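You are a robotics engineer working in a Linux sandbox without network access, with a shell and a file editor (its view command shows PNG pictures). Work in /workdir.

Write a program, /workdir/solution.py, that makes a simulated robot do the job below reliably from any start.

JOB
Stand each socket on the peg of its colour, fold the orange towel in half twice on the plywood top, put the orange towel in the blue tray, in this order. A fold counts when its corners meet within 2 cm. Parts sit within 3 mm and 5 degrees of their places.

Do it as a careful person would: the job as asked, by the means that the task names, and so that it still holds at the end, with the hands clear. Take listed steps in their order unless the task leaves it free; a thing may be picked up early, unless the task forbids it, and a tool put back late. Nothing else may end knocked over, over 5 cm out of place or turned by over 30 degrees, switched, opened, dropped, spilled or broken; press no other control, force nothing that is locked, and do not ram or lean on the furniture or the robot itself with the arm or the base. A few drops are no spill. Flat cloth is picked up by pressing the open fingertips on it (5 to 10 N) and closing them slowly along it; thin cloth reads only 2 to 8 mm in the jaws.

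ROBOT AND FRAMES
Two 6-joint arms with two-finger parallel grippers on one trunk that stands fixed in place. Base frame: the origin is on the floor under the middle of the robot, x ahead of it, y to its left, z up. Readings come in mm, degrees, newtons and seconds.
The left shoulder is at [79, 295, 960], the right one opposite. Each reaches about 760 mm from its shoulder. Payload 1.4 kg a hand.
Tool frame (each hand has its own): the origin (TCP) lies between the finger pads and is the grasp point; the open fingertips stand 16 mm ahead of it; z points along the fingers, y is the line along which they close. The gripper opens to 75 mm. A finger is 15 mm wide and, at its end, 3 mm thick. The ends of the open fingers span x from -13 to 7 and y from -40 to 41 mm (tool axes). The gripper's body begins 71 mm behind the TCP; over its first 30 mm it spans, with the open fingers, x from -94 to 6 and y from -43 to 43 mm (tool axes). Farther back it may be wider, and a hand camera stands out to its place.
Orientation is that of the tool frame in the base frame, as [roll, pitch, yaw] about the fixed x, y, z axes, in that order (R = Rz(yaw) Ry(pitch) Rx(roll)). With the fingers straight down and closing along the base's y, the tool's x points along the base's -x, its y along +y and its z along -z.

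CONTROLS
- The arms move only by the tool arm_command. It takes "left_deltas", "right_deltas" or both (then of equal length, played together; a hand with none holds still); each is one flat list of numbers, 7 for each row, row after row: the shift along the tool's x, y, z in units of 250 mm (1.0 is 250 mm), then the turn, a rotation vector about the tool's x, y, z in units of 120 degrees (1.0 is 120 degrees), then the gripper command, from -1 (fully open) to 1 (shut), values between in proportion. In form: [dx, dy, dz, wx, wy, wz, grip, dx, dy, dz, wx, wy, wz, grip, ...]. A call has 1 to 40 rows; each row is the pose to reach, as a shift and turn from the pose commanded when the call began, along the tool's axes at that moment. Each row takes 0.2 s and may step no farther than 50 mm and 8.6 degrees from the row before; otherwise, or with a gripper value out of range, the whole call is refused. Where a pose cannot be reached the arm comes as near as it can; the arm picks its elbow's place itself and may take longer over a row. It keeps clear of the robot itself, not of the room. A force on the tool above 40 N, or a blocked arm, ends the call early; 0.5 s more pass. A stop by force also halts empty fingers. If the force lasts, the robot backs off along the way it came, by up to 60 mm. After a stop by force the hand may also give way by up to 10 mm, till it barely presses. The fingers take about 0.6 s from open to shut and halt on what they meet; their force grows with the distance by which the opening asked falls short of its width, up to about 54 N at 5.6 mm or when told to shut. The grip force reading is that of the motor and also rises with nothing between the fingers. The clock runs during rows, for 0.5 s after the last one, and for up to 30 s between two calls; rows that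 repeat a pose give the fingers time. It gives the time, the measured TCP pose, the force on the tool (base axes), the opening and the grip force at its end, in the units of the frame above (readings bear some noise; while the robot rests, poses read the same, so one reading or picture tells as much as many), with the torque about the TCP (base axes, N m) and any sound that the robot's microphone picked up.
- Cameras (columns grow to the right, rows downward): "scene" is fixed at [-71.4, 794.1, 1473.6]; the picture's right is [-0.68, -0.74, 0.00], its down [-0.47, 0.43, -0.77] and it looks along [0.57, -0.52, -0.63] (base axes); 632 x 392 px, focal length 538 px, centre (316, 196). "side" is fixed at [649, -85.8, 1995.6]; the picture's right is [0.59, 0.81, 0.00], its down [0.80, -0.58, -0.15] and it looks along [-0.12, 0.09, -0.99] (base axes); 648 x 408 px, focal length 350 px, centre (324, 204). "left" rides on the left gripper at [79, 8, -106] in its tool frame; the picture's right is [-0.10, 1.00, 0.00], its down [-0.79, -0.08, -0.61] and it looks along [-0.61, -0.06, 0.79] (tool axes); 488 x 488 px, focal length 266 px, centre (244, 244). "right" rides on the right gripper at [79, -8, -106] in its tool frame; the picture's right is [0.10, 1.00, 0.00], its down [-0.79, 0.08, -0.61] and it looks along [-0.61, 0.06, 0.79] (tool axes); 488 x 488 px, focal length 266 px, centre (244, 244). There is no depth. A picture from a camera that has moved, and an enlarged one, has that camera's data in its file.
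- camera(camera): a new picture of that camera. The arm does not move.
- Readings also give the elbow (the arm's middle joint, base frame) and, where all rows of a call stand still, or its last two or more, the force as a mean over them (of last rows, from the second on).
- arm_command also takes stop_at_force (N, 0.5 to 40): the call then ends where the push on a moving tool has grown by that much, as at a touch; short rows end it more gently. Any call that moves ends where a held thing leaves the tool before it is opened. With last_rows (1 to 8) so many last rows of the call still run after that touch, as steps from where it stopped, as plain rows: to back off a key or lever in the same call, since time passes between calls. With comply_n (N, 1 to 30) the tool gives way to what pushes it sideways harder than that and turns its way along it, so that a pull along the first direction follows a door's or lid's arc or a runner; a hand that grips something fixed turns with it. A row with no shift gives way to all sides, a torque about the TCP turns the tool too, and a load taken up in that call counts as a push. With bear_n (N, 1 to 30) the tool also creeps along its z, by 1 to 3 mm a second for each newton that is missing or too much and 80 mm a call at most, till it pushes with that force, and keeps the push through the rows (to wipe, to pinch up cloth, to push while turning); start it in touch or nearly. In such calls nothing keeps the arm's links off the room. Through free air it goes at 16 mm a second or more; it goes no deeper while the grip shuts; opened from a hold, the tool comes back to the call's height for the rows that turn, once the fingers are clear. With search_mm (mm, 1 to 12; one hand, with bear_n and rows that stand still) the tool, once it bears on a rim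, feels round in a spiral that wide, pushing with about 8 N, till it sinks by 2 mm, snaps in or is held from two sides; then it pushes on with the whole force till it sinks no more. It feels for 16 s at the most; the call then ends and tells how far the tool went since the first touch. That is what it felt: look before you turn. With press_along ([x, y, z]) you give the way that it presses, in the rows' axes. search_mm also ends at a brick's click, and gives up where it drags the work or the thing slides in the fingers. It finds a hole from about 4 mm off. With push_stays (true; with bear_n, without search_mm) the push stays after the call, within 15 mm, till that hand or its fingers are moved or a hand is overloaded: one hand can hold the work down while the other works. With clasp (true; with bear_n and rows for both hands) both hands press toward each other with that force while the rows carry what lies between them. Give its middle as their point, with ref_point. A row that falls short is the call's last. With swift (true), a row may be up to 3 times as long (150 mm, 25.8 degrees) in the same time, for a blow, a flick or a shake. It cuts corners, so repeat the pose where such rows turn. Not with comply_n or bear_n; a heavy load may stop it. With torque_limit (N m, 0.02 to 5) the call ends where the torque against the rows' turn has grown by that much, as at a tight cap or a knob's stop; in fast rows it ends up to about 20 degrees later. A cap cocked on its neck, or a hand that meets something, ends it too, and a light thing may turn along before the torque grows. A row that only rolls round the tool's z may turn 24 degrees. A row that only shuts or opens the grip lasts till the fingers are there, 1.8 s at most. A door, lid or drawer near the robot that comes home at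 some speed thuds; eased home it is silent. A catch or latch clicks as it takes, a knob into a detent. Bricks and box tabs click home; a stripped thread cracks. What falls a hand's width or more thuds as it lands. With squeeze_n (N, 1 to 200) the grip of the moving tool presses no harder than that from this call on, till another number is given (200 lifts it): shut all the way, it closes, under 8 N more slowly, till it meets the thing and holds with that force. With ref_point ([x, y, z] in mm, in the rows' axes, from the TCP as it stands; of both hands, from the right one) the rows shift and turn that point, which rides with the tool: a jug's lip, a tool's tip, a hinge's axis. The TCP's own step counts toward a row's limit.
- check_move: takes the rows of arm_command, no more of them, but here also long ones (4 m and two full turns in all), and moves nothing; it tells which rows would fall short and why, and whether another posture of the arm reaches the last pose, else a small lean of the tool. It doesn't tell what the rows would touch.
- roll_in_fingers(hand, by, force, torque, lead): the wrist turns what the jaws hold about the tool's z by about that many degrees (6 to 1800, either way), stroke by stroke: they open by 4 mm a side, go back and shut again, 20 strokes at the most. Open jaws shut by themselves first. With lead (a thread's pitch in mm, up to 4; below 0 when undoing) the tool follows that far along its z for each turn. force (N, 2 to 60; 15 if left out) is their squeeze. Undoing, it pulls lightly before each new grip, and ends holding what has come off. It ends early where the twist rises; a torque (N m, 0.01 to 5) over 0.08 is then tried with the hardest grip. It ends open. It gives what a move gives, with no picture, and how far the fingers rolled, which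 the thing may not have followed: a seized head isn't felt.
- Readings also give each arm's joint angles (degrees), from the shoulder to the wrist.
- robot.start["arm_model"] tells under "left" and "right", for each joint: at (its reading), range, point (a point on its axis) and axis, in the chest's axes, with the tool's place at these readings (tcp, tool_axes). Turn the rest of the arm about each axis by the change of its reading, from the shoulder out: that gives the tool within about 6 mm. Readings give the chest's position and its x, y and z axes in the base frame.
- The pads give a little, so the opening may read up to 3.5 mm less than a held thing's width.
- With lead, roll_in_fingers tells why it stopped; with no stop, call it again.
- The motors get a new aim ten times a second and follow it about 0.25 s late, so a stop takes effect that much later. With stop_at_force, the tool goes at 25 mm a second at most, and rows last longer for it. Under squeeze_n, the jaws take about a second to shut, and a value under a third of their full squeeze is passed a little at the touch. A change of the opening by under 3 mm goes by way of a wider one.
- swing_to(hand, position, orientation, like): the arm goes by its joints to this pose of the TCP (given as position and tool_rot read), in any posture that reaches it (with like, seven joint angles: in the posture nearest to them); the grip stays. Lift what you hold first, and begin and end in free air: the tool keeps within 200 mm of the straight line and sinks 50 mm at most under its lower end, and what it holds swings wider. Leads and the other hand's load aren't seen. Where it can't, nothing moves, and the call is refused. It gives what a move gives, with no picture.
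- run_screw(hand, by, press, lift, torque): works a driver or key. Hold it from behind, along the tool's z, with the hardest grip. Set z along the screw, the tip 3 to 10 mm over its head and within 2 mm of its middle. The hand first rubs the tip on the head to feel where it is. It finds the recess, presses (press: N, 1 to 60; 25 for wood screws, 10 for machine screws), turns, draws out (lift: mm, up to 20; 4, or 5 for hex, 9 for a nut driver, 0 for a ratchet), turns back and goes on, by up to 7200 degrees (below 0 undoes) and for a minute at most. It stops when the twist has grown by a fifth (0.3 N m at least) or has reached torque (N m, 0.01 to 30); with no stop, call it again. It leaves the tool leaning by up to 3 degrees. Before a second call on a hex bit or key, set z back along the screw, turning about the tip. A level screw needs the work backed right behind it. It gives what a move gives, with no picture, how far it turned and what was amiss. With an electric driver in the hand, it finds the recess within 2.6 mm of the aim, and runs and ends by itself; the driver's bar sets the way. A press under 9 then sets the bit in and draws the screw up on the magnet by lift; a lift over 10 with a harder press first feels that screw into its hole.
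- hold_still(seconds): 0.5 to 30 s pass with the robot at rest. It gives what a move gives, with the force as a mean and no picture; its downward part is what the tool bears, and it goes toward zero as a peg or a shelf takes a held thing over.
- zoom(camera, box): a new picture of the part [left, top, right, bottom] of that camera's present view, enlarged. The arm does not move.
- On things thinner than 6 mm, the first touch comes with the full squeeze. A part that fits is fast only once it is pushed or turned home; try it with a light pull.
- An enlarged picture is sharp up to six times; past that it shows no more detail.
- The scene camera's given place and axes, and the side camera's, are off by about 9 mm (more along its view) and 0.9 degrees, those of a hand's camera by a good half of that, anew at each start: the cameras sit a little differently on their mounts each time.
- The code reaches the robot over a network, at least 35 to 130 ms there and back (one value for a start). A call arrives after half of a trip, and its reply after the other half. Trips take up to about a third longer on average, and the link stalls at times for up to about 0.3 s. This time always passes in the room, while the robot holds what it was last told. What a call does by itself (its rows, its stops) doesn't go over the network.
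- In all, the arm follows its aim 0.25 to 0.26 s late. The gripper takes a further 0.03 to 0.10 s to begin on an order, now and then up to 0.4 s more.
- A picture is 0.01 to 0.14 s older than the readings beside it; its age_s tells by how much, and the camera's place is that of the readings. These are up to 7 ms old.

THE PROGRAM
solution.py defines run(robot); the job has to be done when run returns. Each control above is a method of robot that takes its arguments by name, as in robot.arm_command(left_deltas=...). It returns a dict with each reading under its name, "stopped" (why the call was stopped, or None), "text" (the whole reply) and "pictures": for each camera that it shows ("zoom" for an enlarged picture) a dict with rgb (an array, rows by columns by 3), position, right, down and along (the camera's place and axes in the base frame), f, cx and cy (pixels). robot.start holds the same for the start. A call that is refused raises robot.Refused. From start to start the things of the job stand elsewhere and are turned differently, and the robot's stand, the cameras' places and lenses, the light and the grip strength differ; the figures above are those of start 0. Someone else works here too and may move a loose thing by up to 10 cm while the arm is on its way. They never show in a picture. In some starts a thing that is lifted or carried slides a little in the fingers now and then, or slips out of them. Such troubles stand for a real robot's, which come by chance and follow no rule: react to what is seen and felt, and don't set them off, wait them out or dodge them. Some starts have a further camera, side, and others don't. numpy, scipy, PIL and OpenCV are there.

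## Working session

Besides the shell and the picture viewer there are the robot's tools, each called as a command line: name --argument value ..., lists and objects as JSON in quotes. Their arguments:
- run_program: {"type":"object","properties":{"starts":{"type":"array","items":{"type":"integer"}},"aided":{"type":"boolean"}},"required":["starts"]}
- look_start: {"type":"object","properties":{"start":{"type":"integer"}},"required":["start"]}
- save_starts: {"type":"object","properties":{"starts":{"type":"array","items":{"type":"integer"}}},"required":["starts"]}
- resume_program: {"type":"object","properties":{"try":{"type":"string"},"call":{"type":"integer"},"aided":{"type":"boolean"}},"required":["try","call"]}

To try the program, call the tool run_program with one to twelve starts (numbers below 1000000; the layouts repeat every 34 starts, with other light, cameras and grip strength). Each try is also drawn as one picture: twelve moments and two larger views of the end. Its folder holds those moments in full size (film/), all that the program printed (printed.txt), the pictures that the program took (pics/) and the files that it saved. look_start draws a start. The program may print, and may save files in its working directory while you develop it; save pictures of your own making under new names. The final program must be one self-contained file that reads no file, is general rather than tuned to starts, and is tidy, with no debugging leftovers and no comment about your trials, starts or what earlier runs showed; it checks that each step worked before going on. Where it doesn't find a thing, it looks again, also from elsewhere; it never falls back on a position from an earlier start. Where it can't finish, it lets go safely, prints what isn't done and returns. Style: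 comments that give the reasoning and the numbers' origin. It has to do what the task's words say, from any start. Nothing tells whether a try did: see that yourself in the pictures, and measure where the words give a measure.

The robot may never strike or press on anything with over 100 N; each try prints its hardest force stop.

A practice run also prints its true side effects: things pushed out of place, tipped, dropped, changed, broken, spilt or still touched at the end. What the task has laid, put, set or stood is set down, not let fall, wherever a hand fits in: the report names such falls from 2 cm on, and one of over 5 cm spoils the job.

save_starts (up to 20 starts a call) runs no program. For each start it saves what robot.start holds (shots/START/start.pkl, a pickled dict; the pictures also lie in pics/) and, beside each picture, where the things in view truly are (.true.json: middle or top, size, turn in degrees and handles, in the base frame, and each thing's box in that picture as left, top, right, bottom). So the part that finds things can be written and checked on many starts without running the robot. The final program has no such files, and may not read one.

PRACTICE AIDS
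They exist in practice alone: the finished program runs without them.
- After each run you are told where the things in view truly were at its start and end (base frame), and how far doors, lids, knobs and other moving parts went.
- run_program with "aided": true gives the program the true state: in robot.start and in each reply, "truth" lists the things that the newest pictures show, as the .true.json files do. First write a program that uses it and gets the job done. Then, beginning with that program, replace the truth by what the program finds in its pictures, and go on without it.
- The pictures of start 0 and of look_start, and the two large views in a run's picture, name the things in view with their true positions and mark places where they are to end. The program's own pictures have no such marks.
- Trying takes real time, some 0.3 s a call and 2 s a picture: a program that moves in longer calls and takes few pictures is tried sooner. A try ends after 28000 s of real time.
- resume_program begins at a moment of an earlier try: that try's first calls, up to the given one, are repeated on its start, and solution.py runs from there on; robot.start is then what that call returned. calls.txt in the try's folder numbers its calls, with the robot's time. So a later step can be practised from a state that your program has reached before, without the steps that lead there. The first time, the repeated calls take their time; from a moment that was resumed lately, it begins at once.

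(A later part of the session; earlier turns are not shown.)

```bash
cd /workdir && ls && wc -l src/*.py dev/*.py && cat src/a_head.py src/b_arm.py
```

```text
__pycache__
dev
pics
runs
shots
solution.py
src
src_014
start0
view
    61 src/a_head.py
   107 src/b_arm.py
   346 src/c_view.py
   125 src/d_towelview.py
   235 src/e_rig.py
    88 src/f_survey.py
    36 src/g_cloth.py
   316 src/h_sockets.py
   145 src/i_towel.py
    88 dev/ba.py
    59 dev/ba2.py
    13 dev/ba3.py
    65 dev/base.py
    19 dev/c1.py
    11 dev/c2.py
    17 dev/c3.py
    24 dev/c4.py
    18 dev/c5.py
    20 dev/c6.py
     9 dev/c7.py
    23 dev/c8.py
    11 dev/c9.py
    62 dev/dbg.py
    25 dev/e1.py
    18 dev/e10.py
    18 dev/e11.py
    27 dev/e12.py
    45 dev/e13.py
    15 dev/e2.py
    27 dev/e3.py
    24 dev/e4.py
    57 dev/e5.py
    29 dev/e6.py
    72 dev/e7.py
     9 dev/e8.py
    27 dev/e9.py
     7 dev/ed.py
    24 dev/f1.py
    14 dev/k1.py
     9 dev/k2.py
    11 dev/k3.py
     9 dev/k4.py
    12 dev/k5.py
     6 dev/k6.py
    35 dev/lib.py
    79 dev/mock.py
    10 dev/mont.py
    24 dev/s1.py
    17 dev/s2.py
    16 dev/s3.py
    26 dev/s4.py
    25 dev/s5.py
    15 dev/sh.py
    13 dev/summ.py
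    10 dev/t1.py
    10 dev/t2.py
    15 dev/t3.py
    17 dev/t4.py
    12 dev/t5.py
    12 dev/t6.py
    15 dev/t7.py
    11 dev/tile.py
    14 dev/u1.py
    13 dev/u2.py
    11 dev/u3.py
    15 dev/u4.py
    16 dev/v1.py
     6 dev/v2.py
    49 dev/vis.py
  2869 total
"""Stand seven sockets on their pegs, fold a towel twice and lay it in a tray."""
import cv2
import numpy as np
from scipy.optimize import least_squares
from scipy.spatial.transform import Rotation

TABLE = 735.0
COLOURS = ("orange", "purple", "yellow", "green", "blue", "red", "white")
HUE = {"orange": (22, 8, .62), "purple": (280, 28, .33), "yellow": (46, 9, .62),
       "green": (125, 40, .3), "blue": (223, 20, .33), "red": (2, 10, .55)}
BAND_TINT = np.array([-54, 65, -86, -151, 112, -4])
RADIUS = np.array([10.9, 10.9, 11.4, 12.2, 13.6, 15.3, 16.7])
HEIGHT = 38.0
BAND = (16.0, 28.3)
RAIL_TOP = TABLE + 12.3
PEG_TOP = RAIL_TOP + 15
PEG_Y = np.array([106.8, 72.6, 37.0, 0.0, -38.4, -78.2, -119.4])
LABEL_FROM_PEG = np.array([-30.5, 8.0])
LABEL_HALF = 6.1

X, Y, Z = np.eye(3)


class Trouble(Exception):
    """A step cannot be finished."""


def unit(v):
    return v / (np.linalg.norm(v, axis=-1, keepdims=True) + 1e-12)


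def length(v):
    return np.linalg.norm(v, axis=-1)


def turn(vector):
    """Rotation matrix of a rotation vector in degrees."""
    return cv2.Rodrigues(np.radians(np.asarray(vector, float)))[0]


def turn_vector(matrix):
    return Rotation.from_matrix(matrix).as_rotvec(degrees=True)


def bearing(v):
    return np.degrees(np.arctan2(v[1], v[0]))


def wrap(angle, period=360):
    return (angle + period / 2) % period - period / 2


def at_height(point, z):
    return np.array([point[0], point[1], z], float)


def hand_axes(heading, lean, roll=0):
    """Tool axes: fingers down, leaning forward along `heading`, rolled about themselves."""
    return turn(heading * Z) @ turn((180 - lean) * Y) @ turn(roll * Z)


# ---------------------------------------------------------------- one arm

JOINTS = [0, 1, 3, 4, 5, 6]             # the third of the seven readings is a dummy
# Degrees per joint. FRICTION is how far a moving joint trails its command (a first guess,
# learnt on the way); PLAY is how far the link then trails the motor's reading.
FRICTION = np.array([.2, .85, .65, .7, .52, .45])
PLAY = np.array([.14, 0, 0, 0, .06, .06])
SAG = np.array([0, .0014, 0, 0, 0, 0])  # degrees per mm of reach: the shoulder bends unread
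STIFFNESS = np.array([1.4, 1.4, 1.4, .6, .18, .18])     # N m per degree off the aim


class Arm:
    """Kinematics of one arm, with what is known of its errors and its friction."""

    def __init__(self, start, name):
        self.name, self.side = name, 1 if name == "left" else -1
        model, chest = start["arm_model"][name], np.array(start["chest position"])
        self.zero, self.limits, points, axes = (
            np.array(model[key])[JOINTS] for key in ("at", "range", "point", "axis"))
        self.points, self.axes = points + chest, unit(axes)
        self.base = self.points[0]
        self.tcp = np.array(model["tcp"]) + chest
        self.tool = Rotation.from_matrix(np.array(model["tool_axes"]).T).as_matrix()
        picture = start["pictures"][name]
        self.lens = self.tool.T @ (picture["position"] - self.tcp)
        self.lens_axes = self.tool.T @ np.array([picture[k] for k in ("right", "down", "along")]).T
        self.set_errors(np.zeros(13))
        self.friction = FRICTION.copy()
        self.way = np.zeros(6)          # from -1 to 1: against which side friction holds
        self.grip = -1.0
        self.read(start)
        self.aim = self.joints.copy()

    def read(self, reply):
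        """Take in a reply. The joints come from the tool's pose, which has more digits."""
        axes = Rotation.from_euler("xyz", reply[self.name + "_tool_rot"], degrees=True).as_matrix()
        rough = np.array(reply[self.name + "_joint angles"])[JOINTS]
        self.joints = self.solve(np.array(reply[self.name + "_position"]), axes, rough, -3)[0]
        self.width = reply[self.name + "_gripper_width"]
        self.force = np.array(reply[self.name + "_ft_force"])

    def forward(self, joints):
        """Tool place, tool axes and Jacobian (mm and degrees per degree) of an ideal arm."""
        rotation, shift, points, axes = np.eye(3), np.zeros(3), [], []
        for point, axis, angle in zip(self.points, self.axes, joints - self.zero):
            points.append(rotation @ point + shift)
            axes.append(rotation @ axis)
            rotation = rotation @ turn(axis * angle)
            shift = points[-1] - rotation @ point
        place, axes = rotation @ self.tcp + shift, np.array(axes)
        return place, rotation @ self.tool, np.vstack([np.radians(np.cross(axes, place - points)).T, axes.T])

    def solve(self, place, axes, joints, margin=0):
        """Joints of an ideal arm for this pose, and whether they reach it."""
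        weight = np.array([1, 1, 1, 4, 4, 4])           # a degree counts like 4 mm
        for _ in range(25):
            here, frame, jacobian = self.forward(joints)
            error = np.r_[place - here, turn_vector(axes @ frame.T)] * weight
            if abs(error).max() < .02:
                return joints, True
            jacobian *= weight[:, None]
            step = np.linalg.solve(jacobian.T @ jacobian + .01 * np.eye(6), jacobian.T @ error)
            joints = np.clip(joints + step * min(1, 25 / abs(step).max()),
                             self.limits[:, 0] + margin, self.limits[:, 1] - margin)
        return joints, False

    def set_errors(self, errors):
        """Six joint offsets, the camera's shift and turn on its mount, and a height offset.

        The readings are right about the tool's place in the start posture, however askew
        the wrist is, so what the offsets would add there is taken off everywhere.
        """
        self.errors = errors
        self.shift = self.tcp - self.forward(self.zero + errors[:6])[0] + errors[12] * Z

    def true_pose(self, joints, way):
        place, axes, _ = self.forward(joints + self.bend(self.forward(joints)[0]) - PLAY * way)
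        return place + self.shift, axes

    def bend(self, place):
        """True joint angles less their readings."""
        return self.errors[:6] + SAG * (length((place - self.base)[:2]) - 400)

    def joints_for(self, place, axes, near=None, margin=1):
        """The readings at which the tool truly has this pose, and whether it can."""
        bend = self.bend(place)
        if near is None:
            near = np.array([-self.side * bearing(place - self.base), 35, 85, 40, 90, 0])
        joints, reached = self.solve(place - self.shift, axes, near + bend, -8)
        within = np.clip(joints - bend, self.limits[:, 0] + margin, self.limits[:, 1] - margin)
        return within, reached and np.allclose(within, joints - bend) and within[2] > 7 * margin

    def reaches(self, place, axes):
        return self.joints_for(place, axes, margin=5)[1]

    def pose(self):
        """Where the tool truly is."""
        return self.true_pose(self.joints, self.way)

    def mount(self):
        return self.lens + self.errors[6:9], turn(self.errors[9:12]) @ self.lens_axes

    def camera(self, joints, way):
        (place, axes), (lens, lens_axes) = self.true_pose(joints, way), self.mount()
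        return place + axes @ lens, axes @ lens_axes
```

```bash
cd /workdir && cat src/c_view.py src/d_towelview.py
```

```text
# ---------------------------------------------------------------- pictures

class View:
    """A picture together with the place and axes of its camera."""

    def __init__(self, picture, arm=None):
        self.rgb = cv2.GaussianBlur(picture["rgb"].astype(np.float32), (0, 0), 0.7)
        self.hsv = cv2.cvtColor(self.rgb / 255, cv2.COLOR_RGB2HSV)
        self.f = picture["f"]
        self.centre = np.array([picture["cx"], picture["cy"]]) - 0.5   # of pixel middles
        self.size = np.array(self.rgb.shape[1::-1])
        self.place = np.array(picture["position"], float)
        self.axes = np.array([picture[k] for k in ("right", "down", "along")], float).T
        self.arm = arm
        if arm:
            self.joints, self.way = arm.joints.copy(), arm.way.copy()
            self.update()

    def update(self):
        """Place a hand camera by the arm's present calibration."""
        self.place, self.axes = self.arm.camera(self.joints, self.way)

    def project(self, points, pose=None):
        place, axes = pose or (self.place, self.axes)
        local = (np.asarray(points) - place) @ axes
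        return local[..., :2] / np.maximum(local[..., 2:], 1) * self.f + self.centre

    def ray(self, pixels):
        flat = (np.asarray(pixels, float) - self.centre) / self.f
        return np.concatenate([flat, np.ones(flat.shape[:-1] + (1,))], -1) @ self.axes.T

    def cast(self, pixels, z):
        """Where the pixels' rays meet the level z."""
        ray = self.ray(pixels)
        return self.place + ray * (z - self.place[2]) / np.minimum(ray[..., 2:], -1e-3)

    def shows(self, pixels, margin=2):
        return ((pixels > margin) & (pixels < self.size - 1 - margin)).all(-1)

    def sample(self, image, pixels, how=cv2.INTER_LINEAR):
        grid = pixels.reshape(len(pixels), -1, 2).astype(np.float32)
        found = cv2.remap(image, grid, None, how, borderMode=cv2.BORDER_REPLICATE)
        return found.reshape(pixels.shape[:-1] + image.shape[2:])

    def likeness(self, colour):
        """From 0 to 1 for each pixel: how well it matches a band's or label's colour."""
        hue, saturation, value = cv2.split(self.hsv)
        if colour == "white":
            return np.clip((.3 - saturation) / .08, 0, 1) * np.clip((value - .3) / .1, 0, 1)
        middle, spread, least = HUE[colour]
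        return (np.clip(2.5 - 2 * np.abs(wrap(hue - middle)) / spread, 0, 1)
                * np.clip(.5 + (saturation - least) / .12, 0, 1) * np.clip((value - .1) / .06, 0, 1))

    def edges(self, points, along, outward, tint, reach):
        """Find a model's edges to a fraction of a pixel.

        Across each projected edge point, look within `reach` pixels for the steepest
        outward fall of the colour `tint`. Gives pixels, their normals, and which count.
        """
        pixels = self.project(points)
        tangent = unit(self.project(points + .05 * along) - pixels)
        normal = tangent[:, ::-1] * [1, -1]
        normal *= np.sign(((self.project(points + .05 * outward) - pixels) * normal).sum(1))[:, None]
        steps = np.arange(-reach - .5, reach + .51, .25)
        line = pixels[:, None] + steps[:, None] * normal[:, None]
        profile = sum(self.sample(self.rgb, line + side * tangent[:, None], cv2.INTER_CUBIC)
                      for side in (-1, 0, 1)) / 3
        profile = (profile * np.broadcast_to(tint, points.shape)[:, None]).sum(2)
        fall, steps = profile[:, :-4] - profile[:, 4:], steps[2:-2]
        peak = np.argmax(fall * np.exp(-.3 * (steps / reach) ** 2), 1)
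        height = fall[np.arange(len(peak)), peak]
        weight = np.clip(fall - .6 * height[:, None], 0, None) * (abs(steps - steps[peak, None]) < 2) + 1e-9
        offset = (weight * steps).sum(1) / weight.sum(1)
        good = (height > 4) & (peak > 0) & (peak < len(steps) - 1) & self.shows(pixels, reach)
        return pixels + offset[:, None] * normal, normal, good


def robust_fit(residuals, start, prior, scale, rounds=4):
    """Gauss-Newton that gives outliers little say; `prior(x)` is in standard deviations."""
    x = np.array(start, float)
    for _ in range(rounds):
        weight = 1 / (1 + (residuals(x) / scale) ** 2) / scale

        def weighted(v):
            return np.r_[residuals(v) * weight, prior(v)]
        now = weighted(x)
        slope = np.array([(weighted(x + 1e-3 * e) - now) / 1e-3 for e in np.eye(len(x))]).T
        x -= np.linalg.lstsq(slope, now, rcond=None)[0]
    return x


# ---------------------------------------------------------------- the rail

class Rail:
    """The peg rail, given by its middle peg's x and y and its turn."""

    def __init__(self, pose):
        self.pose = np.array(pose, float)
        self.axes = turn(pose[2] * Z)
        self.pegs = at_height(pose, RAIL_TOP) + np.outer(PEG_Y, self.axes[:, 1])
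        self.labels = self.pegs + self.axes[:, :2] @ LABEL_FROM_PEG

    def spot(self, x, y):
        """The point of the table so far behind and left of the middle peg."""
        return at_height(self.pose, TABLE) + self.axes @ [x, y, 0]

    def covers(self, point):
        x, y, _ = (point - self.pegs[3]) @ self.axes
        return -45 < x < 18 and abs(y + 8) < 140


def label_spots(view):
    """Patches of a label's colour and about its size, with black around them."""
    spots = []
    value = view.hsv[..., 2]
    for index, colour in enumerate(COLOURS[:-1]):       # white is too like the numerals
        count, patches, stats, middles = cv2.connectedComponentsWithStats(
            (view.likeness(colour) > .5).astype(np.uint8))
        for k in np.flatnonzero(stats[1:count, 4] >= 6) + 1:
            here, right, down = view.cast(middles[k] + [[0, 0], [1, 0], [0, 1]], RAIL_TOP)
            area = stats[k, 4] * length(np.cross(right - here, down - here))
            if 50 < area < 400:
                patch = (patches == k).astype(np.uint8)
                around = cv2.dilate(patch, np.ones((7, 7))) > cv2.dilate(patch, np.ones((3, 3)))
                if np.median(value[around]) < .85 * np.median(value[patch > 0]):
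                    spots.append((index, here))
    return spots


def label_middle(view, guess, axes):
    """The pixel at the middle of the square label near `guess`, or None if it is hidden."""
    sides = [(sign * axes[:, k], axes[:, 1 - k]) for k in (0, 1) for sign in (1, -1)]
    outward, along = (np.repeat([side[k] for side in sides], 5, 0) for k in (0, 1))
    outline = LABEL_HALF * (outward + along * np.tile(np.linspace(-.6, .6, 5), 4)[:, None])
    per_mm = view.f / length(guess - view.place)
    fit = np.zeros(5)                   # shift in x and y; growth and shear by blur and camera error

    def model(v):
        return guess + at_height(v, 0) + outline @ [[1 + v[2], v[4], 0], [v[4], 1 + v[3], 0], Z]
    for reach in (3, 1.5):
        colour = view.sample(view.rgb, view.project([guess + at_height(fit, 0)]))[0]
        # Without its grey part, a colour does not blur into the white numeral beside it.
        tint = unit(colour - colour.mean() * (np.ptp(colour) > .3 * colour.max()))
        found, normal, good = view.edges(model(fit), along, outward, tint, max(2, reach * per_mm))

        def misfit(v):
            return ((view.project(model(v)) - found) * normal).sum(1) * good
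        fit = robust_fit(misfit, fit, lambda v: v / [5, 5, .1, .1, .05], reach * per_mm / 3)
    agree = (good & (abs(misfit(fit)) < max(.6, .5 * per_mm))).reshape(4, 5).sum(1)
    if agree.min() >= 2 and agree.sum() >= 14 and abs(fit[2:4]).max() < .27:
        return view.project(guess + at_height(fit, 0))
    return None


def find_labels(view):
    """The rail's labels as {colour index: pixel}; empty if fewer than three are seen.

    Two patches fix a row; the row that most patches fit, at the true scale, is the
    rail. The leaflet prints the same row smaller, and with no wood in front of it.
    """
    spots = label_spots(view)
    best, best_score = None, 2
    for i, first in spots:
        for j, second in spots:
            step = (first - second) / (PEG_Y[i] - PEG_Y[j] + 1e-9)
            if j <= i or not .78 < length(step) < 1.25:
                continue
            row = first + np.outer(PEG_Y - PEG_Y[i], step)
            matched = {k: p for k, p in spots if length(p - row[k]) < 5}
            score = len(matched) - 4 * abs(length(step) - 1)
            if score > best_score and np.median(
                    view.sample(view.hsv, view.project(row + 32 * np.cross(Z, step)))[:, 1]) > .25:
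                best, best_score = (row, matched, unit(step)), score
    if best is None:
        return {}
    row, matched, along = best
    axes = np.array([np.cross(along, Z), along, Z]).T
    found = {k: label_middle(view, matched.get(k, row[k]), axes) for k in range(len(COLOURS))}
    found = {k: pixel for k, pixel in found.items() if pixel is not None}
    return found if len(found) >= 3 else {}


def rail_from(view, labels):
    """The rail that puts its labels where this view shows them."""
    points = view.cast(list(labels.values()), RAIL_TOP)
    along, middle = np.polyfit(PEG_Y[list(labels)], points[:, :2], 1)
    yaw = bearing(along) - 90
    return Rail([*(middle - turn(yaw * Z)[:2, :2] @ LABEL_FROM_PEG), yaw])


# ---------------------------------------------------------------- sockets in pictures

# A socket's flank mirrors the wood, so only its flat end and its band show well. Blue
# less 0.4 red is near zero on wood, towel and dark things, and high on bare steel.
STEEL = np.array([-.4, 0, 1], np.float32)


def spokes(view, foot, axis, angles):
    """Unit vectors round a socket's axis; angle 0 faces the camera."""
    sight = view.place - foot
    facing = unit(sight - (sight * axis).sum(-1, keepdims=True) * axis)
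    a = np.radians(angles)[:, None]
    return np.cos(a) * facing[..., None, :] + np.sin(a) * np.cross(axis, facing)[..., None, :]


def flank(view, foot, axis, radius, heights):
    """Pixels on the near side of one or many sockets, at these heights over the foot."""
    around = radius * spokes(view, foot, axis, np.linspace(-50, 50, 7))
    return view.project(np.concatenate(
        [(foot + h * axis)[..., None, :] + around for h in heights], -2))


def ring_scores(view, middle, half, radii):
    """How much each place round `middle` looks like a steel disc's centre, per radius.

    The picture is laid out on the level of `middle` at 1 mm a cell, where the end of a
    standing socket is a true circle. Gives the cells' places and scores up to 1.
    """
    pad = 19
    xs, ys = (middle[k] + np.arange(-half[k] - pad, half[k] + pad + 1.) for k in (0, 1))
    cells = np.stack(np.meshgrid(xs, ys, [middle[2]]), -1)[:, :, 0]
    pixels = view.project(cells)
    steel = view.sample(view.rgb @ STEEL, pixels)
    inner = np.s_[pad:-pad, pad:-pad]
    size, centre = steel[inner].shape[::-1], (np.array(steel.shape[::-1]) - 1) / 2
    angles = np.linspace(0, 2 * np.pi, 20, endpoint=False)
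    scores = []
    for radius in radii:
        falls = [cv2.getRectSubPix(steel, size, tuple(centre + (radius - 1) * way))
                 - cv2.getRectSubPix(steel, size, tuple(centre + (radius + 1.3) * way))
                 for way in np.c_[np.cos(angles), np.sin(angles)]]
        scores.append(np.clip(np.array(falls) / 16, -1, 1).mean(0))
    return cells[inner], np.array(scores) * view.shows(pixels[inner])


def fit_socket(view, index, foot, axis, slack):
    """Fit a socket's end and band to the picture's edges.

    `slack` is how far off the guess may be: mm in x, y and z, degrees about x, y and z.
    Gives the foot, the axis and the share of the edges that agree.
    """
    radius, pivot = RADIUS[index], foot + 28 * axis
    per_mm = view.f / length(pivot - view.place)
    whole = spokes(view, foot, axis, np.arange(0, 360, 10))
    near = spokes(view, foot, axis, np.arange(-70, 71, 10))
    band, steel = (np.median(view.sample(view.rgb, flank(view, foot, axis, radius, h)), 0)
                   for h in ((21, 26), (12, 34)))
    parts = [(near, BAND[0], -axis, unit(band - steel)), (near, BAND[1], axis, unit(band - steel))]
    for height, out in ((HEIGHT, axis), (0, -axis)):
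        if unit(view.place - foot - height * axis) @ out > .12:
            parts.append((whole, height, whole, STEEL))
    points = np.vstack([foot + h * axis + radius * ring for ring, h, _, _ in parts]) - pivot
    along = np.vstack([np.cross(axis, part[0]) for part in parts])
    outward, tint = (np.vstack([np.broadcast_to(part[k], part[0].shape) for part in parts])
                     for k in (2, 3))

    def model(v):
        return pivot + v[:3] + points @ turn(v[3:]).T
    fit = np.zeros(6)
    for reach in (2, 1.2, .8):
        found, normal, good = view.edges(model(fit), along, outward, tint, max(1.75, reach * per_mm))

        def misfit(v):
            return ((view.project(model(v)) - found) * normal).sum(1) * good
        fit = robust_fit(misfit, fit, lambda v: v / slack, max(.5, reach * per_mm / 3))
    agree = np.mean(good & (abs(misfit(fit)) < max(.7, .35 * per_mm)))
    axis = turn(fit[3:]) @ axis
    return pivot + fit[:3] - 28 * axis, axis, agree


def paler(view, band, bare):
    """From 0 to 1: whether the pixels `band` are white, that is, far paler than the steel."""
    band, bare = (np.percentile(view.sample(view.rgb, pixels).min(-1), 30, -1) for pixels in (band, bare))
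    return np.clip((band / (bare + 1) - 1.2) / .5, 0, 1)


def band_matches(view, band, bare):
    """From 0 to 1 for each colour: how well it fits the band of a standing socket.

    Light from the wood tints band and steel alike, so their ratio keeps the band's colour.
    """
    red, green, blue = np.log((np.median(view.sample(view.rgb, band), 0) + 5)
                              / (np.median(view.sample(view.rgb, bare), 0) + 5))
    tint = np.array([red - green, blue - green])
    coloured = np.clip((length(tint) - .15 - .3 * max(green, 0)) / .2, 0, 1)
    nearness = np.clip(1.5 - abs(wrap(bearing(tint) - BAND_TINT)) / 20, 0, 1)
    return np.r_[coloured * nearness, (1 - coloured) * paler(view, band, bare)]


def standing_sockets(view, middle, half, ignore=()):
    """Sockets that stand within `half` of `middle`, on its level: {colour index: (foot, score)}."""
    radii = np.array([10.5, 11.5, 13, 14.6, 16])
    cells, scores = ring_scores(view, middle + HEIGHT * Z, half, radii)
    score = scores.max(0).astype(np.float32)
    peaks = (score > .6) & (score == cv2.dilate(score, np.ones((19, 19))))
    found = {}
    for row, column in zip(*np.nonzero(peaks)):
        foot, radius = cells[row, column] - HEIGHT * Z, radii[scores[:, row, column].argmax()]
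        top = view.project(cells[row, column])
        if any(length(view.cast(top, other[2] + HEIGHT) - HEIGHT * Z - other) < 15 for other in ignore):
            continue
        band, bare = (flank(view, foot, Z, radius, h) for h in ((22, 25), (10,)))
        match = band_matches(view, band, bare) * (abs(RADIUS - radius) < 2.3)
        index = int(match.argmax())
        merit = score[row, column] ** 2 * match[index] * min(1, length(band[3] - bare[3]) / 5)   # 0 from above
        if match[index] > .4 and view.shows(bare).all() and merit > found.get(index, (0, .2))[1]:
            found[index] = foot, merit
    return found


def lying_socket(view, index, middle, reach):
    """The likeliest socket on its side within `reach` of `middle`: foot, axis and score.

    Bare steel runs from the band to both ends, the longer part to the foot; wood is all round.
    """
    radius, wood = RADIUS[index], wood_mask(view).astype(np.float32)
    blur = np.clip(2.5 * length(middle - view.place) / view.f, 1.5, 4.5)       # mm
    likeness = view.likeness(COLOURS[index])
    grey = np.clip((view.rgb[..., 2] / (view.rgb[..., 0] + 1) - .72) / .12, 0, 1)

    def grid(centre, half, step):
        steps = np.arange(-half, half + .1, step)
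        return centre + np.stack(np.meshgrid(steps, steps, [0]), -1).reshape(-1, 3)

    def best_of(bands, headings):
        axes = np.tile([turn(heading * Z) @ X for heading in headings], (len(bands), 1))
        feet = np.repeat(bands, len(headings), 0) - np.mean(BAND) * axes
        band, bare, beyond = (flank(view, feet, axes, radius, heights) for heights in (
            (BAND[0] + blur, BAND[1] - blur), (blur, BAND[0] - blur, BAND[1] + blur, HEIGHT - blur),
            (-2 - blur, HEIGHT + 2 + blur)))
        beside = view.project((feet + np.mean(BAND) * axes)[:, None]
                              + (radius + 2 + blur) * spokes(view, feet, axes, [-90, 90]))
        match = view.sample(likeness, band).mean(-1) * (paler(view, band, bare) if COLOURS[index] == "white" else 1)
        around = (view.sample(wood, beyond).mean(-1) * 2 + view.sample(wood, beside).mean(-1)) / 3
        scores = match * view.sample(grey, bare).mean(-1) ** 2 * around ** 2 * view.shows(beyond).all(-1)
        best = scores.argmax()
        return feet[best], axes[best], scores[best]
    bands = grid(middle + radius * Z, reach, 3)
    near_wood = cv2.blur(wood, (int(60 * view.f / length(middle - view.place)),) * 2) > .3
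    bands = bands[view.sample(likeness * near_wood, view.project(bands)) * view.shows(view.project(bands)) > .5]
    if not len(bands):
        return None, None, 0
    foot, axis, _ = best_of(bands[::len(bands) // 600 + 1], range(0, 360, 20))
    return best_of(grid(foot + np.mean(BAND) * axis, 3, 1), range(0, 360, 4))


# ---------------------------------------------------------------- towel, tray and fingers in pictures

def cloth_mask(view):
    """Under every light the towel's hue stays below 22 degrees and the wood's above 28."""
    hue, saturation, value = cv2.split(view.hsv)
    return (abs(hue - 15) < 10) & (saturation > .25) & (saturation * value > .13)


def wood_mask(view):
    hue, saturation, value = cv2.split(view.hsv)
    return (abs(hue - 40) < 15) & (saturation > .15) & (saturation * value > .04)


def tray_mask(view):
    hue, saturation, value = cv2.split(view.hsv)
    return (abs(hue - 211) < 13) & (saturation > .38) & (saturation * value > .08)


def largest_patch(mask):
    mask = cv2.morphologyEx(mask.astype(np.uint8), cv2.MORPH_OPEN, np.ones((3, 3)))
    outlines = cv2.findContours(mask, cv2.RETR_EXTERNAL, cv2.CHAIN_APPROX_NONE)[0]
    return max(outlines, key=cv2.contourArea)[:, 0].astype(float) if outlines else None


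def footprint(views, mask_of, z):
    """The outline of the largest patch that the views show on the level z, and its area.

    The views are laid out on a 2 mm grid that covers what the arms can reach.
    """
    cells = np.stack(np.meshgrid(np.arange(150., 900, 2), np.arange(-850., 850, 2), [z]), -1)[:, :, 0]
    covered = False
    for view in views:
        pixels = view.project(cells)
        covered = covered | view.shows(pixels) & (view.sample(mask_of(view).astype(np.float32), pixels) > .5)
    outline = largest_patch(covered)
    if outline is None:
        return None, 0
    return cells[tuple(outline.astype(int).T[::-1])], 4 * cv2.contourArea(outline.astype(np.float32))


def middle_of(points):
    return at_height(cv2.minAreaRect(points[:, :2].astype(np.float32))[0], TABLE)


def quadrangle(points):
    """The four points that span the largest area, counter-clockwise."""
    hull = cv2.convexHull(points[:, :2].astype(np.float32))[:, 0].astype(float)
    box = cv2.boxPoints(cv2.minAreaRect(hull.astype(np.float32))).astype(float)
    corners = sorted(box, key=lambda p: bearing(p - box.mean(0)))
    for k in list(range(4)) * 3:
        chord = corners[(k + 1) % 4] - corners[k - 1]
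        corners[k] = hull[np.argmax(hull @ [chord[1], -chord[0]])]
    return np.array([at_height(corner, points[0, 2]) for corner in corners])


CLOTH = np.array([.45, -.8, .35], np.float32)           # high on the towel, near zero on wood


def corner_pixels(view):
    """Corners of the flat towel: where two straight edges with wood outside meet squarely."""
    outline = largest_patch(cloth_mask(view))
    if outline is None:
        return []
    polygon = cv2.approxPolyDP(outline.astype(np.float32), 3, True)[:, 0]
    corners, wood, found = view.cast(polygon, TABLE + 1), wood_mask(view).astype(np.float32), []
    for k, corner in enumerate(corners):
        sides = corners[[(k + 1) % len(corners), k - 1]] - corner
        ways = unit(sides)
        if abs(ways[0] @ ways[1]) > .35 or length(sides).min() < 25:
            continue
        lines = []
        for side, way, inward in zip(sides, ways, ways[::-1]):
            points = corner + np.outer(np.linspace(5, min(70, length(side) - 3), 24), way)
            pixels, normals, good = view.edges(points, way, -inward, CLOTH, 5)
            good &= view.sample(wood, pixels + 3.5 * normals) > .5
            if good.sum() >= 14:
                dx, dy, x, y = cv2.fitLine(pixels[good].astype(np.float32), cv2.DIST_L1, 0, .01, .01).ravel()
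                line = np.array([dy, -dx, dx * y - dy * x])
                if (abs(pixels[good] @ line[:2] + line[2]) < .8).sum() >= 13:
                    lines.append(line)
        if len(lines) == 2:
            crossing = np.cross(*lines)
            found.append(crossing[:2] / crossing[2])
    return found


def corner_near(view, guess, outward, reach=50):
    """The towel's farthest point along `outward` within `reach` of `guess`, or None if
    that point is not backed by bare wood and so may be only where the view ends."""
    outline = largest_patch(cloth_mask(view))
    if outline is None:
        return None
    places = view.cast(outline, guess[2])
    places = places[length(places - guess) < reach]
    if len(places) < 30:
        return None
    corner = places[np.argmax(places @ outward)]
    around = view.project([corner + 7 * turn(angle * Z) @ outward for angle in range(-90, 91, 20)])
    bare = view.sample(wood_mask(view).astype(np.float32), around) * view.shows(around)
    return corner if bare.mean() > .75 else None


FINGERTIPS = np.array([[5.5, -39.3, 15.5], [5.5, 39.3, 15.5]])


def fingertip_pixels(view):
    """The two open fingertips as seen against the towel, or None."""
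    place, axes = view.arm.true_pose(view.joints, view.way)
    warmth, per_mm, found = view.rgb[..., 0] - view.rgb[..., 2], view.f / 145, []
    grid = np.stack(np.meshgrid(np.arange(-13, 13, .15), np.arange(-13, 16, .15)), -1)
    for guess in view.project(place + FINGERTIPS @ axes.T):
        pixels = guess + grid * per_mm
        patch = view.sample(warmth, pixels, cv2.INTER_CUBIC)
        behind = np.percentile(patch, 70)
        outline = largest_patch(patch < behind / 2)
        if behind < 35 or outline is None:
            return None
        top = outline[:, 1].min()
        tip = outline[outline[:, 1] < top + 8, 0]
        if top < 3 or outline[:, 1].max() < len(grid) - 2 or np.ptp(tip) > 45:
            return None
        found.append(pixels[int(top), int(round(tip.mean()))])
    return np.array(found)
```

```bash
cd /workdir && cat src/e_rig.py src/f_survey.py src/g_cloth.py
```

```text
# ---------------------------------------------------------------- moving and looking

def between(first, second, share):
    """The pose this share of the way from one pose to another."""
    return (first[0] + share * (second[0] - first[0]),
            turn(share * turn_vector(second[1] @ first[1].T)) @ first[1])


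def steps_between(first, second, mm, degrees):
    return int(max(length(second[0] - first[0]) / mm,
                   length(turn_vector(second[1] @ first[1].T)) / degrees)) + 1


def gentle(tracks):
    """The same joint tracks, {arm: rows}, slowed so that the soft arm is not left swinging:
    no more than 4.5 degrees a row in shoulder and elbow, and eased in and out."""
    strides = np.max([abs(np.diff(track, axis=0))[:, :3].max(1) for track in tracks.values()], 0)
    clock = np.r_[0, np.cumsum(np.maximum(strides / 4.5, 1))]
    times = np.linspace(0, clock[-1], int(clock[-1] + 1.9))
    times = np.sort(np.r_[times, np.array([1 / 3, clock[-1] - 1 / 3])[strides[[0, -1]] > 1.5]])
    return {arm: np.transpose([np.interp(times, clock, angles) for angles in np.transpose(track)])
            for arm, track in tracks.items()}


def as_deltas(origin, rows):
    """Rows of (place, axes, grip) in arm_command's form, from the commanded pose `origin`."""
    start, frame = origin[:2]
    return [float(value) for place, axes, grip in rows for value in
            (*frame.T @ (place - start) / 250, *turn_vector(frame.T @ axes) / 120, grip)]


def grip_for(opening):
    return float(np.clip(1 - 2 * opening / 75, -1, 1))


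class Rig:
    """The robot, commanded in true poses."""

    def __init__(self, robot):
        self.robot = robot
        self.left, self.right = self.arms = [Arm(robot.start, name) for name in ("left", "right")]
        self.fixed = [name for name in ("scene", "side") if name in robot.start["pictures"]]

    def send(self, aims, grips=None, **options):
        """Play lists of joint aims, {arm: aims}, of equal length. Gives why it stopped, or None."""
        poses = {arm: [arm.forward(arm.aim)] for arm in aims}
        for number, row in enumerate(zip(*aims.values())):
            ends = {arm: (poses[arm][-1], arm.forward(aim)[:2]) for arm, aim in zip(aims, row)}
            count = max(steps_between(*pair, 48, 8.2) for pair in ends.values())    # a row's limits
            for arm, pair in ends.items():
                arm.grip = grips[number] if grips else arm.grip
                poses[arm] += [(*between(*pair, (k + 1) / count), arm.grip) for k in range(count)]
        for first in range(0, len(poses[arm]) - 1, 40):
            deltas = {}
            for arm, chain in poses.items():
                origin, *rows = chain[first:first + 41]
                deltas[arm.name + "_deltas"] = as_deltas(origin, rows)
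            reply = self.robot.arm_command(**deltas, **options)
            for arm in self.arms:
                arm.read(reply)
            if reply["stopped"]:
                break
        for arm in self.arms:           # a stop resets the command of both arms
            arm.aim = arm.joints if reply["stopped"] else aims.get(arm, [arm.aim])[-1]
        return reply["stopped"]

    def follow(self, paths, step=35, free=True):
        """Move through lists of true poses, {arm: poses}, at `step` mm a row.

        Each joint's aim leads by its friction. After a move through `free` air, what is
        left over corrects that figure, and the next move starts from where the arm is.
        """
        tracks = {arm: [arm.joints - PLAY * arm.way] for arm in paths}
        last = {arm: arm.pose() for arm in paths}
        for row in zip(*paths.values()):
            count = max(steps_between(last[arm], pose, step, min(6.5, step / 2.5))
                        for arm, pose in zip(paths, row))
            for arm, pose in zip(paths, row):
                for k in range(count):
                    tracks[arm].append(arm.joints_for(*between(last[arm], pose, (k + 1) / count),
                                                      tracks[arm][-1])[0])
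                last[arm] = pose
        return self.play(gentle(tracks), free)

    def play(self, tracks, free):
        aims, before = {arm: [] for arm in tracks}, {arm: arm.way for arm in tracks}
        for arm, track in tracks.items():
            for earlier, joints in zip(track, track[1:]):
                arm.way = np.clip(arm.way + (joints - earlier) / .05, -1, 1)
                aims[arm].append(joints + (arm.friction + PLAY) * arm.way)
        stopped = self.send(aims)
        if free and not stopped:
            for arm, track in tracks.items():
                short = np.clip(track[-1] + PLAY * arm.way - arm.joints, -.6, .6)
                arm.friction = np.clip(arm.friction + .08 * short * (arm.way - before[arm]),
                                       .4 * FRICTION, 1.7 * FRICTION)
                off = arm.joints + arm.friction * arm.way - arm.aim
                arm.aim = arm.aim + off - np.clip(.35 * off, -.2, .2)   # that part is chance
        return stopped

    def move(self, arm, place, axes, step=35, free=True):
        return self.follow({arm: [(place, axes)]}, step, free)

    def settle(self, arm, place, axes, within):
        """Bring the tool to `within` mm of a pose, ready to go straight down from it.

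        Friction is only predictable in a joint that has just moved. So every joint steps
        back a little and runs up to its angle from the side that it will go on from.
        """
        goal = arm.joints_for(place, axes, arm.joints)[0]
        onward = arm.joints_for(place - 10 * Z, axes, goal)[0] - goal
        back = goal - np.where(onward < -.02, -1, 1) * [.3, .5, .5, .6, .5, .5]
        for _ in range(3):
            track = [arm.joints - PLAY * arm.way, back, back, (back + goal) / 2, goal]
            if self.play({arm: track}, True) or length((arm.pose()[0] - place) * [1, 1, .5]) < within:
                return

    def can_reach(self, arm, place, axes):
        """Whether the joints reach this pose and the robot's own body leaves room for it."""
        joints, reached = arm.joints_for(place, axes, margin=5)
        deltas = as_deltas(arm.forward(arm.aim), [(*arm.forward(joints)[:2], arm.grip)])
        return reached and "fall short" not in self.robot.check_move(**{arm.name + "_deltas": deltas})["text"]

    def press(self, arm, newtons):
        """Bear down where the tool stands.

        A deeper aim would make the soft wrist skid. Instead each joint is aimed off by
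        just the angle at which its spring gives its share of the force.
        """
        torque = -newtons * np.degrees(arm.forward(arm.joints)[2][2]) / 1000
        arm.way = np.clip(torque / STIFFNESS / arm.friction, -1, 1)
        aim = arm.joints + torque / STIFFNESS + arm.friction * arm.way
        self.send({arm: [(arm.aim + aim) / 2, aim, aim]})

    def open_to(self, openings, rows=3, **options):
        """Set the fingers, {arm: mm}, and leave the arms' aims as they are."""
        for arm, opening in openings.items():
            arm.grip = grip_for(opening)
        return self.send({arm: [arm.aim] * rows for arm in openings}, **options)

    def picture(self, arm, at, zoom):
        if at is None:
            return self.robot.camera(camera=arm.name)["pictures"][arm.name]
        whole = View(self.robot.start["pictures"][arm.name], arm)
        half = whole.size / 2 / zoom
        middle = np.clip(whole.project(at), half, whole.size - half)
        box = [int(round(edge)) for edge in (*middle - half, *middle + half)]
        return self.robot.zoom(camera=arm.name, box=box)["pictures"]["zoom"]

    def look(self, arm, at=None, zoom=1):
        """A hand camera's view, enlarged round the point `at` if one is given. A camera
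        that is not where the last reading put it is still swinging, so it looks again."""
        for _ in range(3):
            picture, (place, axes, _) = self.picture(arm, at, zoom), arm.forward(arm.joints)
            if length(place + axes @ arm.lens - picture["position"]) < 1.2:
                break
            note('swinging', length(place + axes @ arm.lens - picture["position"]))  #D
            arm.read(self.robot.hold_still(seconds=.7))
        return View(picture, arm)

    def rest_pose(self, arm):
        """High over the table's front, on the arm's own side, clear of everything."""
        return at_height(arm.base + 220 * X + 30 * arm.side * Y, TABLE + 235), hand_axes(0, 15)

    def rest(self, *arms):
        self.follow({arm: [self.rest_pose(arm)] for arm in arms})

    def view_pose(self, arm, target, distance, lean, swing=0, roll=0, above=24):
        """A pose that shows `target` so many degrees above the picture's middle, clear of
        the fingers. A hand that leans more reaches farther, so it leans as it must."""
        lens, lens_axes = arm.mount()
        sight = lens_axes @ turn(above * X) @ Z
        for nearer in (1, .85, .7):
            for more in (0, 5, 10, -5, 15, -10, 20, 25, 30, 40):
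                axes = hand_axes(bearing(target - arm.base) + swing, lean + more, roll)
                place = target - axes @ (lens + nearer * distance * sight)
                if place[0] > 200 and place[2] > TABLE + 85 and arm.reaches(place, axes):
                    return place, axes
        return self.rest_pose(arm)

    def look_at(self, arm, target, distance, lean, swing=0, roll=0, above=24, zoom=1):
        self.move(arm, *self.view_pose(arm, target, distance, lean, swing, roll, above))
        return self.look(arm, target if zoom > 1 else None, zoom)


# ---------------------------------------------------------------- calibration

# How large Arm.errors tend to be. The hand's 2 to 6 degrees arise in the wrist.
ERROR_SPREAD = np.array([.3, .3, .3, 2.5, 1.5, 3.5, 7, 4, 7, .35, .35, .35, 3])


def calibrate(arm, tips, sightings, rail=None):
    """Fit the arm's errors so that all its views agree on what lies on the table.

    `tips` is a view with its fingertip pixels, which tie the camera to the fingers.
    `sightings` are (view, {name: pixel}); a name is ("label", k) on the rail, or
    (kind, k, z) for a point of unknown place at the height z. Gives the rail, those
    points, and the typical misfit in standard deviations.
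    """
    casts = {}
    for view, seen in sightings:
        for name in seen:
            if name[0] != "label":
                casts.setdefault(name, []).append(view.cast(seen[name], name[2])[:2])
    x = np.r_[arm.errors, rail.pose if rail else np.zeros(3),
              np.ravel([np.median(points, 0) for points in casts.values()])]

    def unpack(v):
        arm.set_errors(v[:13])
        places = {name: at_height(xy, name[2]) for name, xy in zip(casts, v[16:].reshape(-1, 2))}
        return {**places, **{("label", k): p for k, p in enumerate(Rail(v[13:16]).labels)}}

    def misfit(view, seen, places, nudge=0):
        pose = arm.camera(view.joints + nudge, view.way)
        return (view.project([places[name] for name in seen], pose) - list(seen.values())).ravel()

    # Besides 0.5 px on each point, each view has about 0.12 degrees of chance in each joint.
    weights, places = [], unpack(x)
    for view, seen in sightings:
        chance = np.array([misfit(view, seen, places, .12 * e) - misfit(view, seen, places) for e in np.eye(6)])
        values, vectors = np.linalg.eigh(chance.T @ chance + .25 * np.eye(2 * len(seen)))
        weights.append(vectors / np.sqrt(values) @ vectors.T)

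    def residuals(v):
        places = unpack(v)
        return np.concatenate([w @ misfit(*s, places) for w, s in zip(weights, sightings)] + [
            (tips[0].project(FINGERTIPS, arm.mount()) - tips[1]).ravel() * 400 / tips[0].f])
    for scale in (100, 8, 4):           # ever less say for outliers, such as a point that was moved
        x = robust_fit(residuals, x, lambda v: v[:13] / ERROR_SPREAD / scale, scale, 3)
    quality = np.percentile(abs(residuals(x)), 85)
    for view, _ in sightings:
        view.update()
    return Rail(x[13:16]), unpack(x), quality


# ---------------------------------------------------------------- first look round

def look_round(rig, arm):
    """Views of the table: first the fixed cameras', then this hand's as it sweeps it."""
    for name in rig.fixed:
        yield View(rig.robot.camera(camera=name)["pictures"][name])
    for reach in (480, 560, 380):
        for heading in (0, 35, -30):
            target = at_height(arm.base + reach * turn(-arm.side * heading * Z) @ X, TABLE)
            yield rig.look_at(arm, target, 400, 20)


def find_roughly(rig, arm, mask_of, area, name):
    """The middle of the patch that has about this area, to a few cm."""
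    best = None, 0
    for view in look_round(rig, arm):
        best = max(best, footprint([view], mask_of, TABLE), key=lambda patch: patch[1])
        if best[1] > .7 * area:
            break
    if best[1] < .2 * area:
        raise Trouble(f"the {name} is nowhere to be seen")
    return middle_of(best[0])


def see_fingertips(rig, arm, towel):
    """The fingertips against the towel. Two views must agree, as a sheen can look like one."""
    rig.open_to({arm: 75})
    seen = []
    for distance, swing in ((340, 0), (310, 15), (310, -15), (280, 30), (280, -30), (260, 0)):
        rig.move(arm, *rig.view_pose(arm, towel, distance, 10, swing, above=7))
        place, axes = arm.pose()
        view = rig.look(arm, place + axes @ FINGERTIPS.mean(0), 2)
        pixels = fingertip_pixels(view)
        if pixels is not None:
            if any(abs(pixels - view.centre - earlier).max() < 2.5 for earlier in seen):
                return view, pixels
            seen.append(pixels - view.centre)
    raise Trouble(f"the {arm.name} fingertips cannot be made out")


def name_corners(view, known):
    """The towel's corners in a view, named after the nearest of those seen so far."""
    seen = {}
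    for pixel in corner_pixels(view):
        place = view.cast(pixel, TABLE + 1.5)
        if not known or length(np.array(known) - place).min() > 120:
            known.append(place)
        seen["corner", int(length(np.array(known) - place).argmin()), TABLE + 1.5] = pixel
    return seen


def calibrate_on_towel(rig, arm, towel):
    tips, known = see_fingertips(rig, arm, towel), []
    views = [rig.look_at(arm, towel, distance, lean, swing * arm.side, 0, 20)
             for distance, lean, swing in ((400, 20, -25), (420, 25, 30), (440, 0, 0))]
    near = towel + [-150, 170 * arm.side, 0]
    for distance, lean, roll in ((330, 0, 0), (220, 25, 0), (220, 0, -50), (210, 0, 70)):
        views.append(rig.look_at(arm, near, distance, lean, 0, roll * arm.side))
    sightings = [(view, name_corners(view, known)) for view in views]
    misfit = calibrate(arm, tips, [s for s in sightings if s[1]])[2]
    note('cal', [len(s[1]) for s in sightings], arm.errors, misfit)  #D


def find_rail(rig, arm):
    for view in look_round(rig, arm):
        labels = find_labels(view)
        if labels:
            view = rig.look_at(arm, rail_from(view, labels).labels[3], 340, 15)
            labels = find_labels(view)
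        if len(labels) >= 5:
            return rail_from(view, labels)
    raise Trouble("the peg rail is nowhere to be seen")


def calibrate_on_rail(rig, arm, towel):
    """Calibrate the arm that sets the sockets on the rail's labels. Gives the rail."""
    tips, rail, sightings = see_fingertips(rig, arm, towel), find_rail(rig, arm), []
    for label, distance, lean, swing, roll, above in (
            (3, 340, 15, 0, 0, 24), (3, 270, 10, 0, 45, 24), (3, 270, 10, 0, -45, 24),
            (1, 210, 25, -25, 0, 24), (5, 210, 25, 25, 0, 24), (5, 330, 25, 25, 0, 12),
            (1, 330, 25, -25, 0, 12)):
        view = rig.look_at(arm, rail.labels[label], distance, lean, swing, roll, above)
        sightings.append((view, {("label", k): pixel for k, pixel in find_labels(view).items()}))
    rail, _, misfit = calibrate(arm, tips, [s for s in sightings if s[1]], rail)
    note('rail', [len(s[1]) for s in sightings], rail.pose - TRAIL, arm.errors, misfit)  #D
    return rail


# ---------------------------------------------------------------- handling cloth

TIP = np.array([4, 0, 16.])             # between the fingers' ends, in the tool's frame


def tip_pose(arm, tip, axes):
    """The pose with the fingertips at `tip`, leaning outward as far as the reach demands."""
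    hinge = np.cross(unit(at_height(tip - arm.base, 0)), Z)
    for lean in range(0, 45, 3):
        leaning = turn(lean * hinge) @ axes
        if arm.reaches(tip - leaning @ TIP, leaning):
            return tip - leaning @ TIP, leaning
    return tip - axes @ TIP, axes


def tip_of(arm):
    place, axes = arm.pose()
    return place + axes @ TIP


def pinch(rig, arm, tip, axes, opening, newtons=6):
    """Press the open fingertips down round `tip` and shut them slowly, raising a pleat."""
    place, axes = tip_pose(arm, at_height(tip, TABLE), axes)
    arm.grip = grip_for(opening)
    rig.move(arm, place + 24 * Z, axes, 25)
    rig.settle(arm, place + 22 * Z, axes, 2.5)
    rig.move(arm, place - Z, axes, 6, False)
    for _ in range(4):                  # a pleat that gives way ends the call and the push with it
        rig.press(arm, newtons)
        note('  touch', tip_of(arm) - at_height(tip, TABLE), arm.pose()[1][2, 1] * 57, arm.force)  #D
        openings = [*np.arange(arm.width - 3.2, 0, -3.2), 0, 0]
        if not rig.send({arm: [arm.aim] * len(openings)}, grips=[grip_for(mm) for mm in openings]):
            break
    note('  pinch', arm.name, arm.width, tip_of(arm) - at_height(tip, TABLE))  #D
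```

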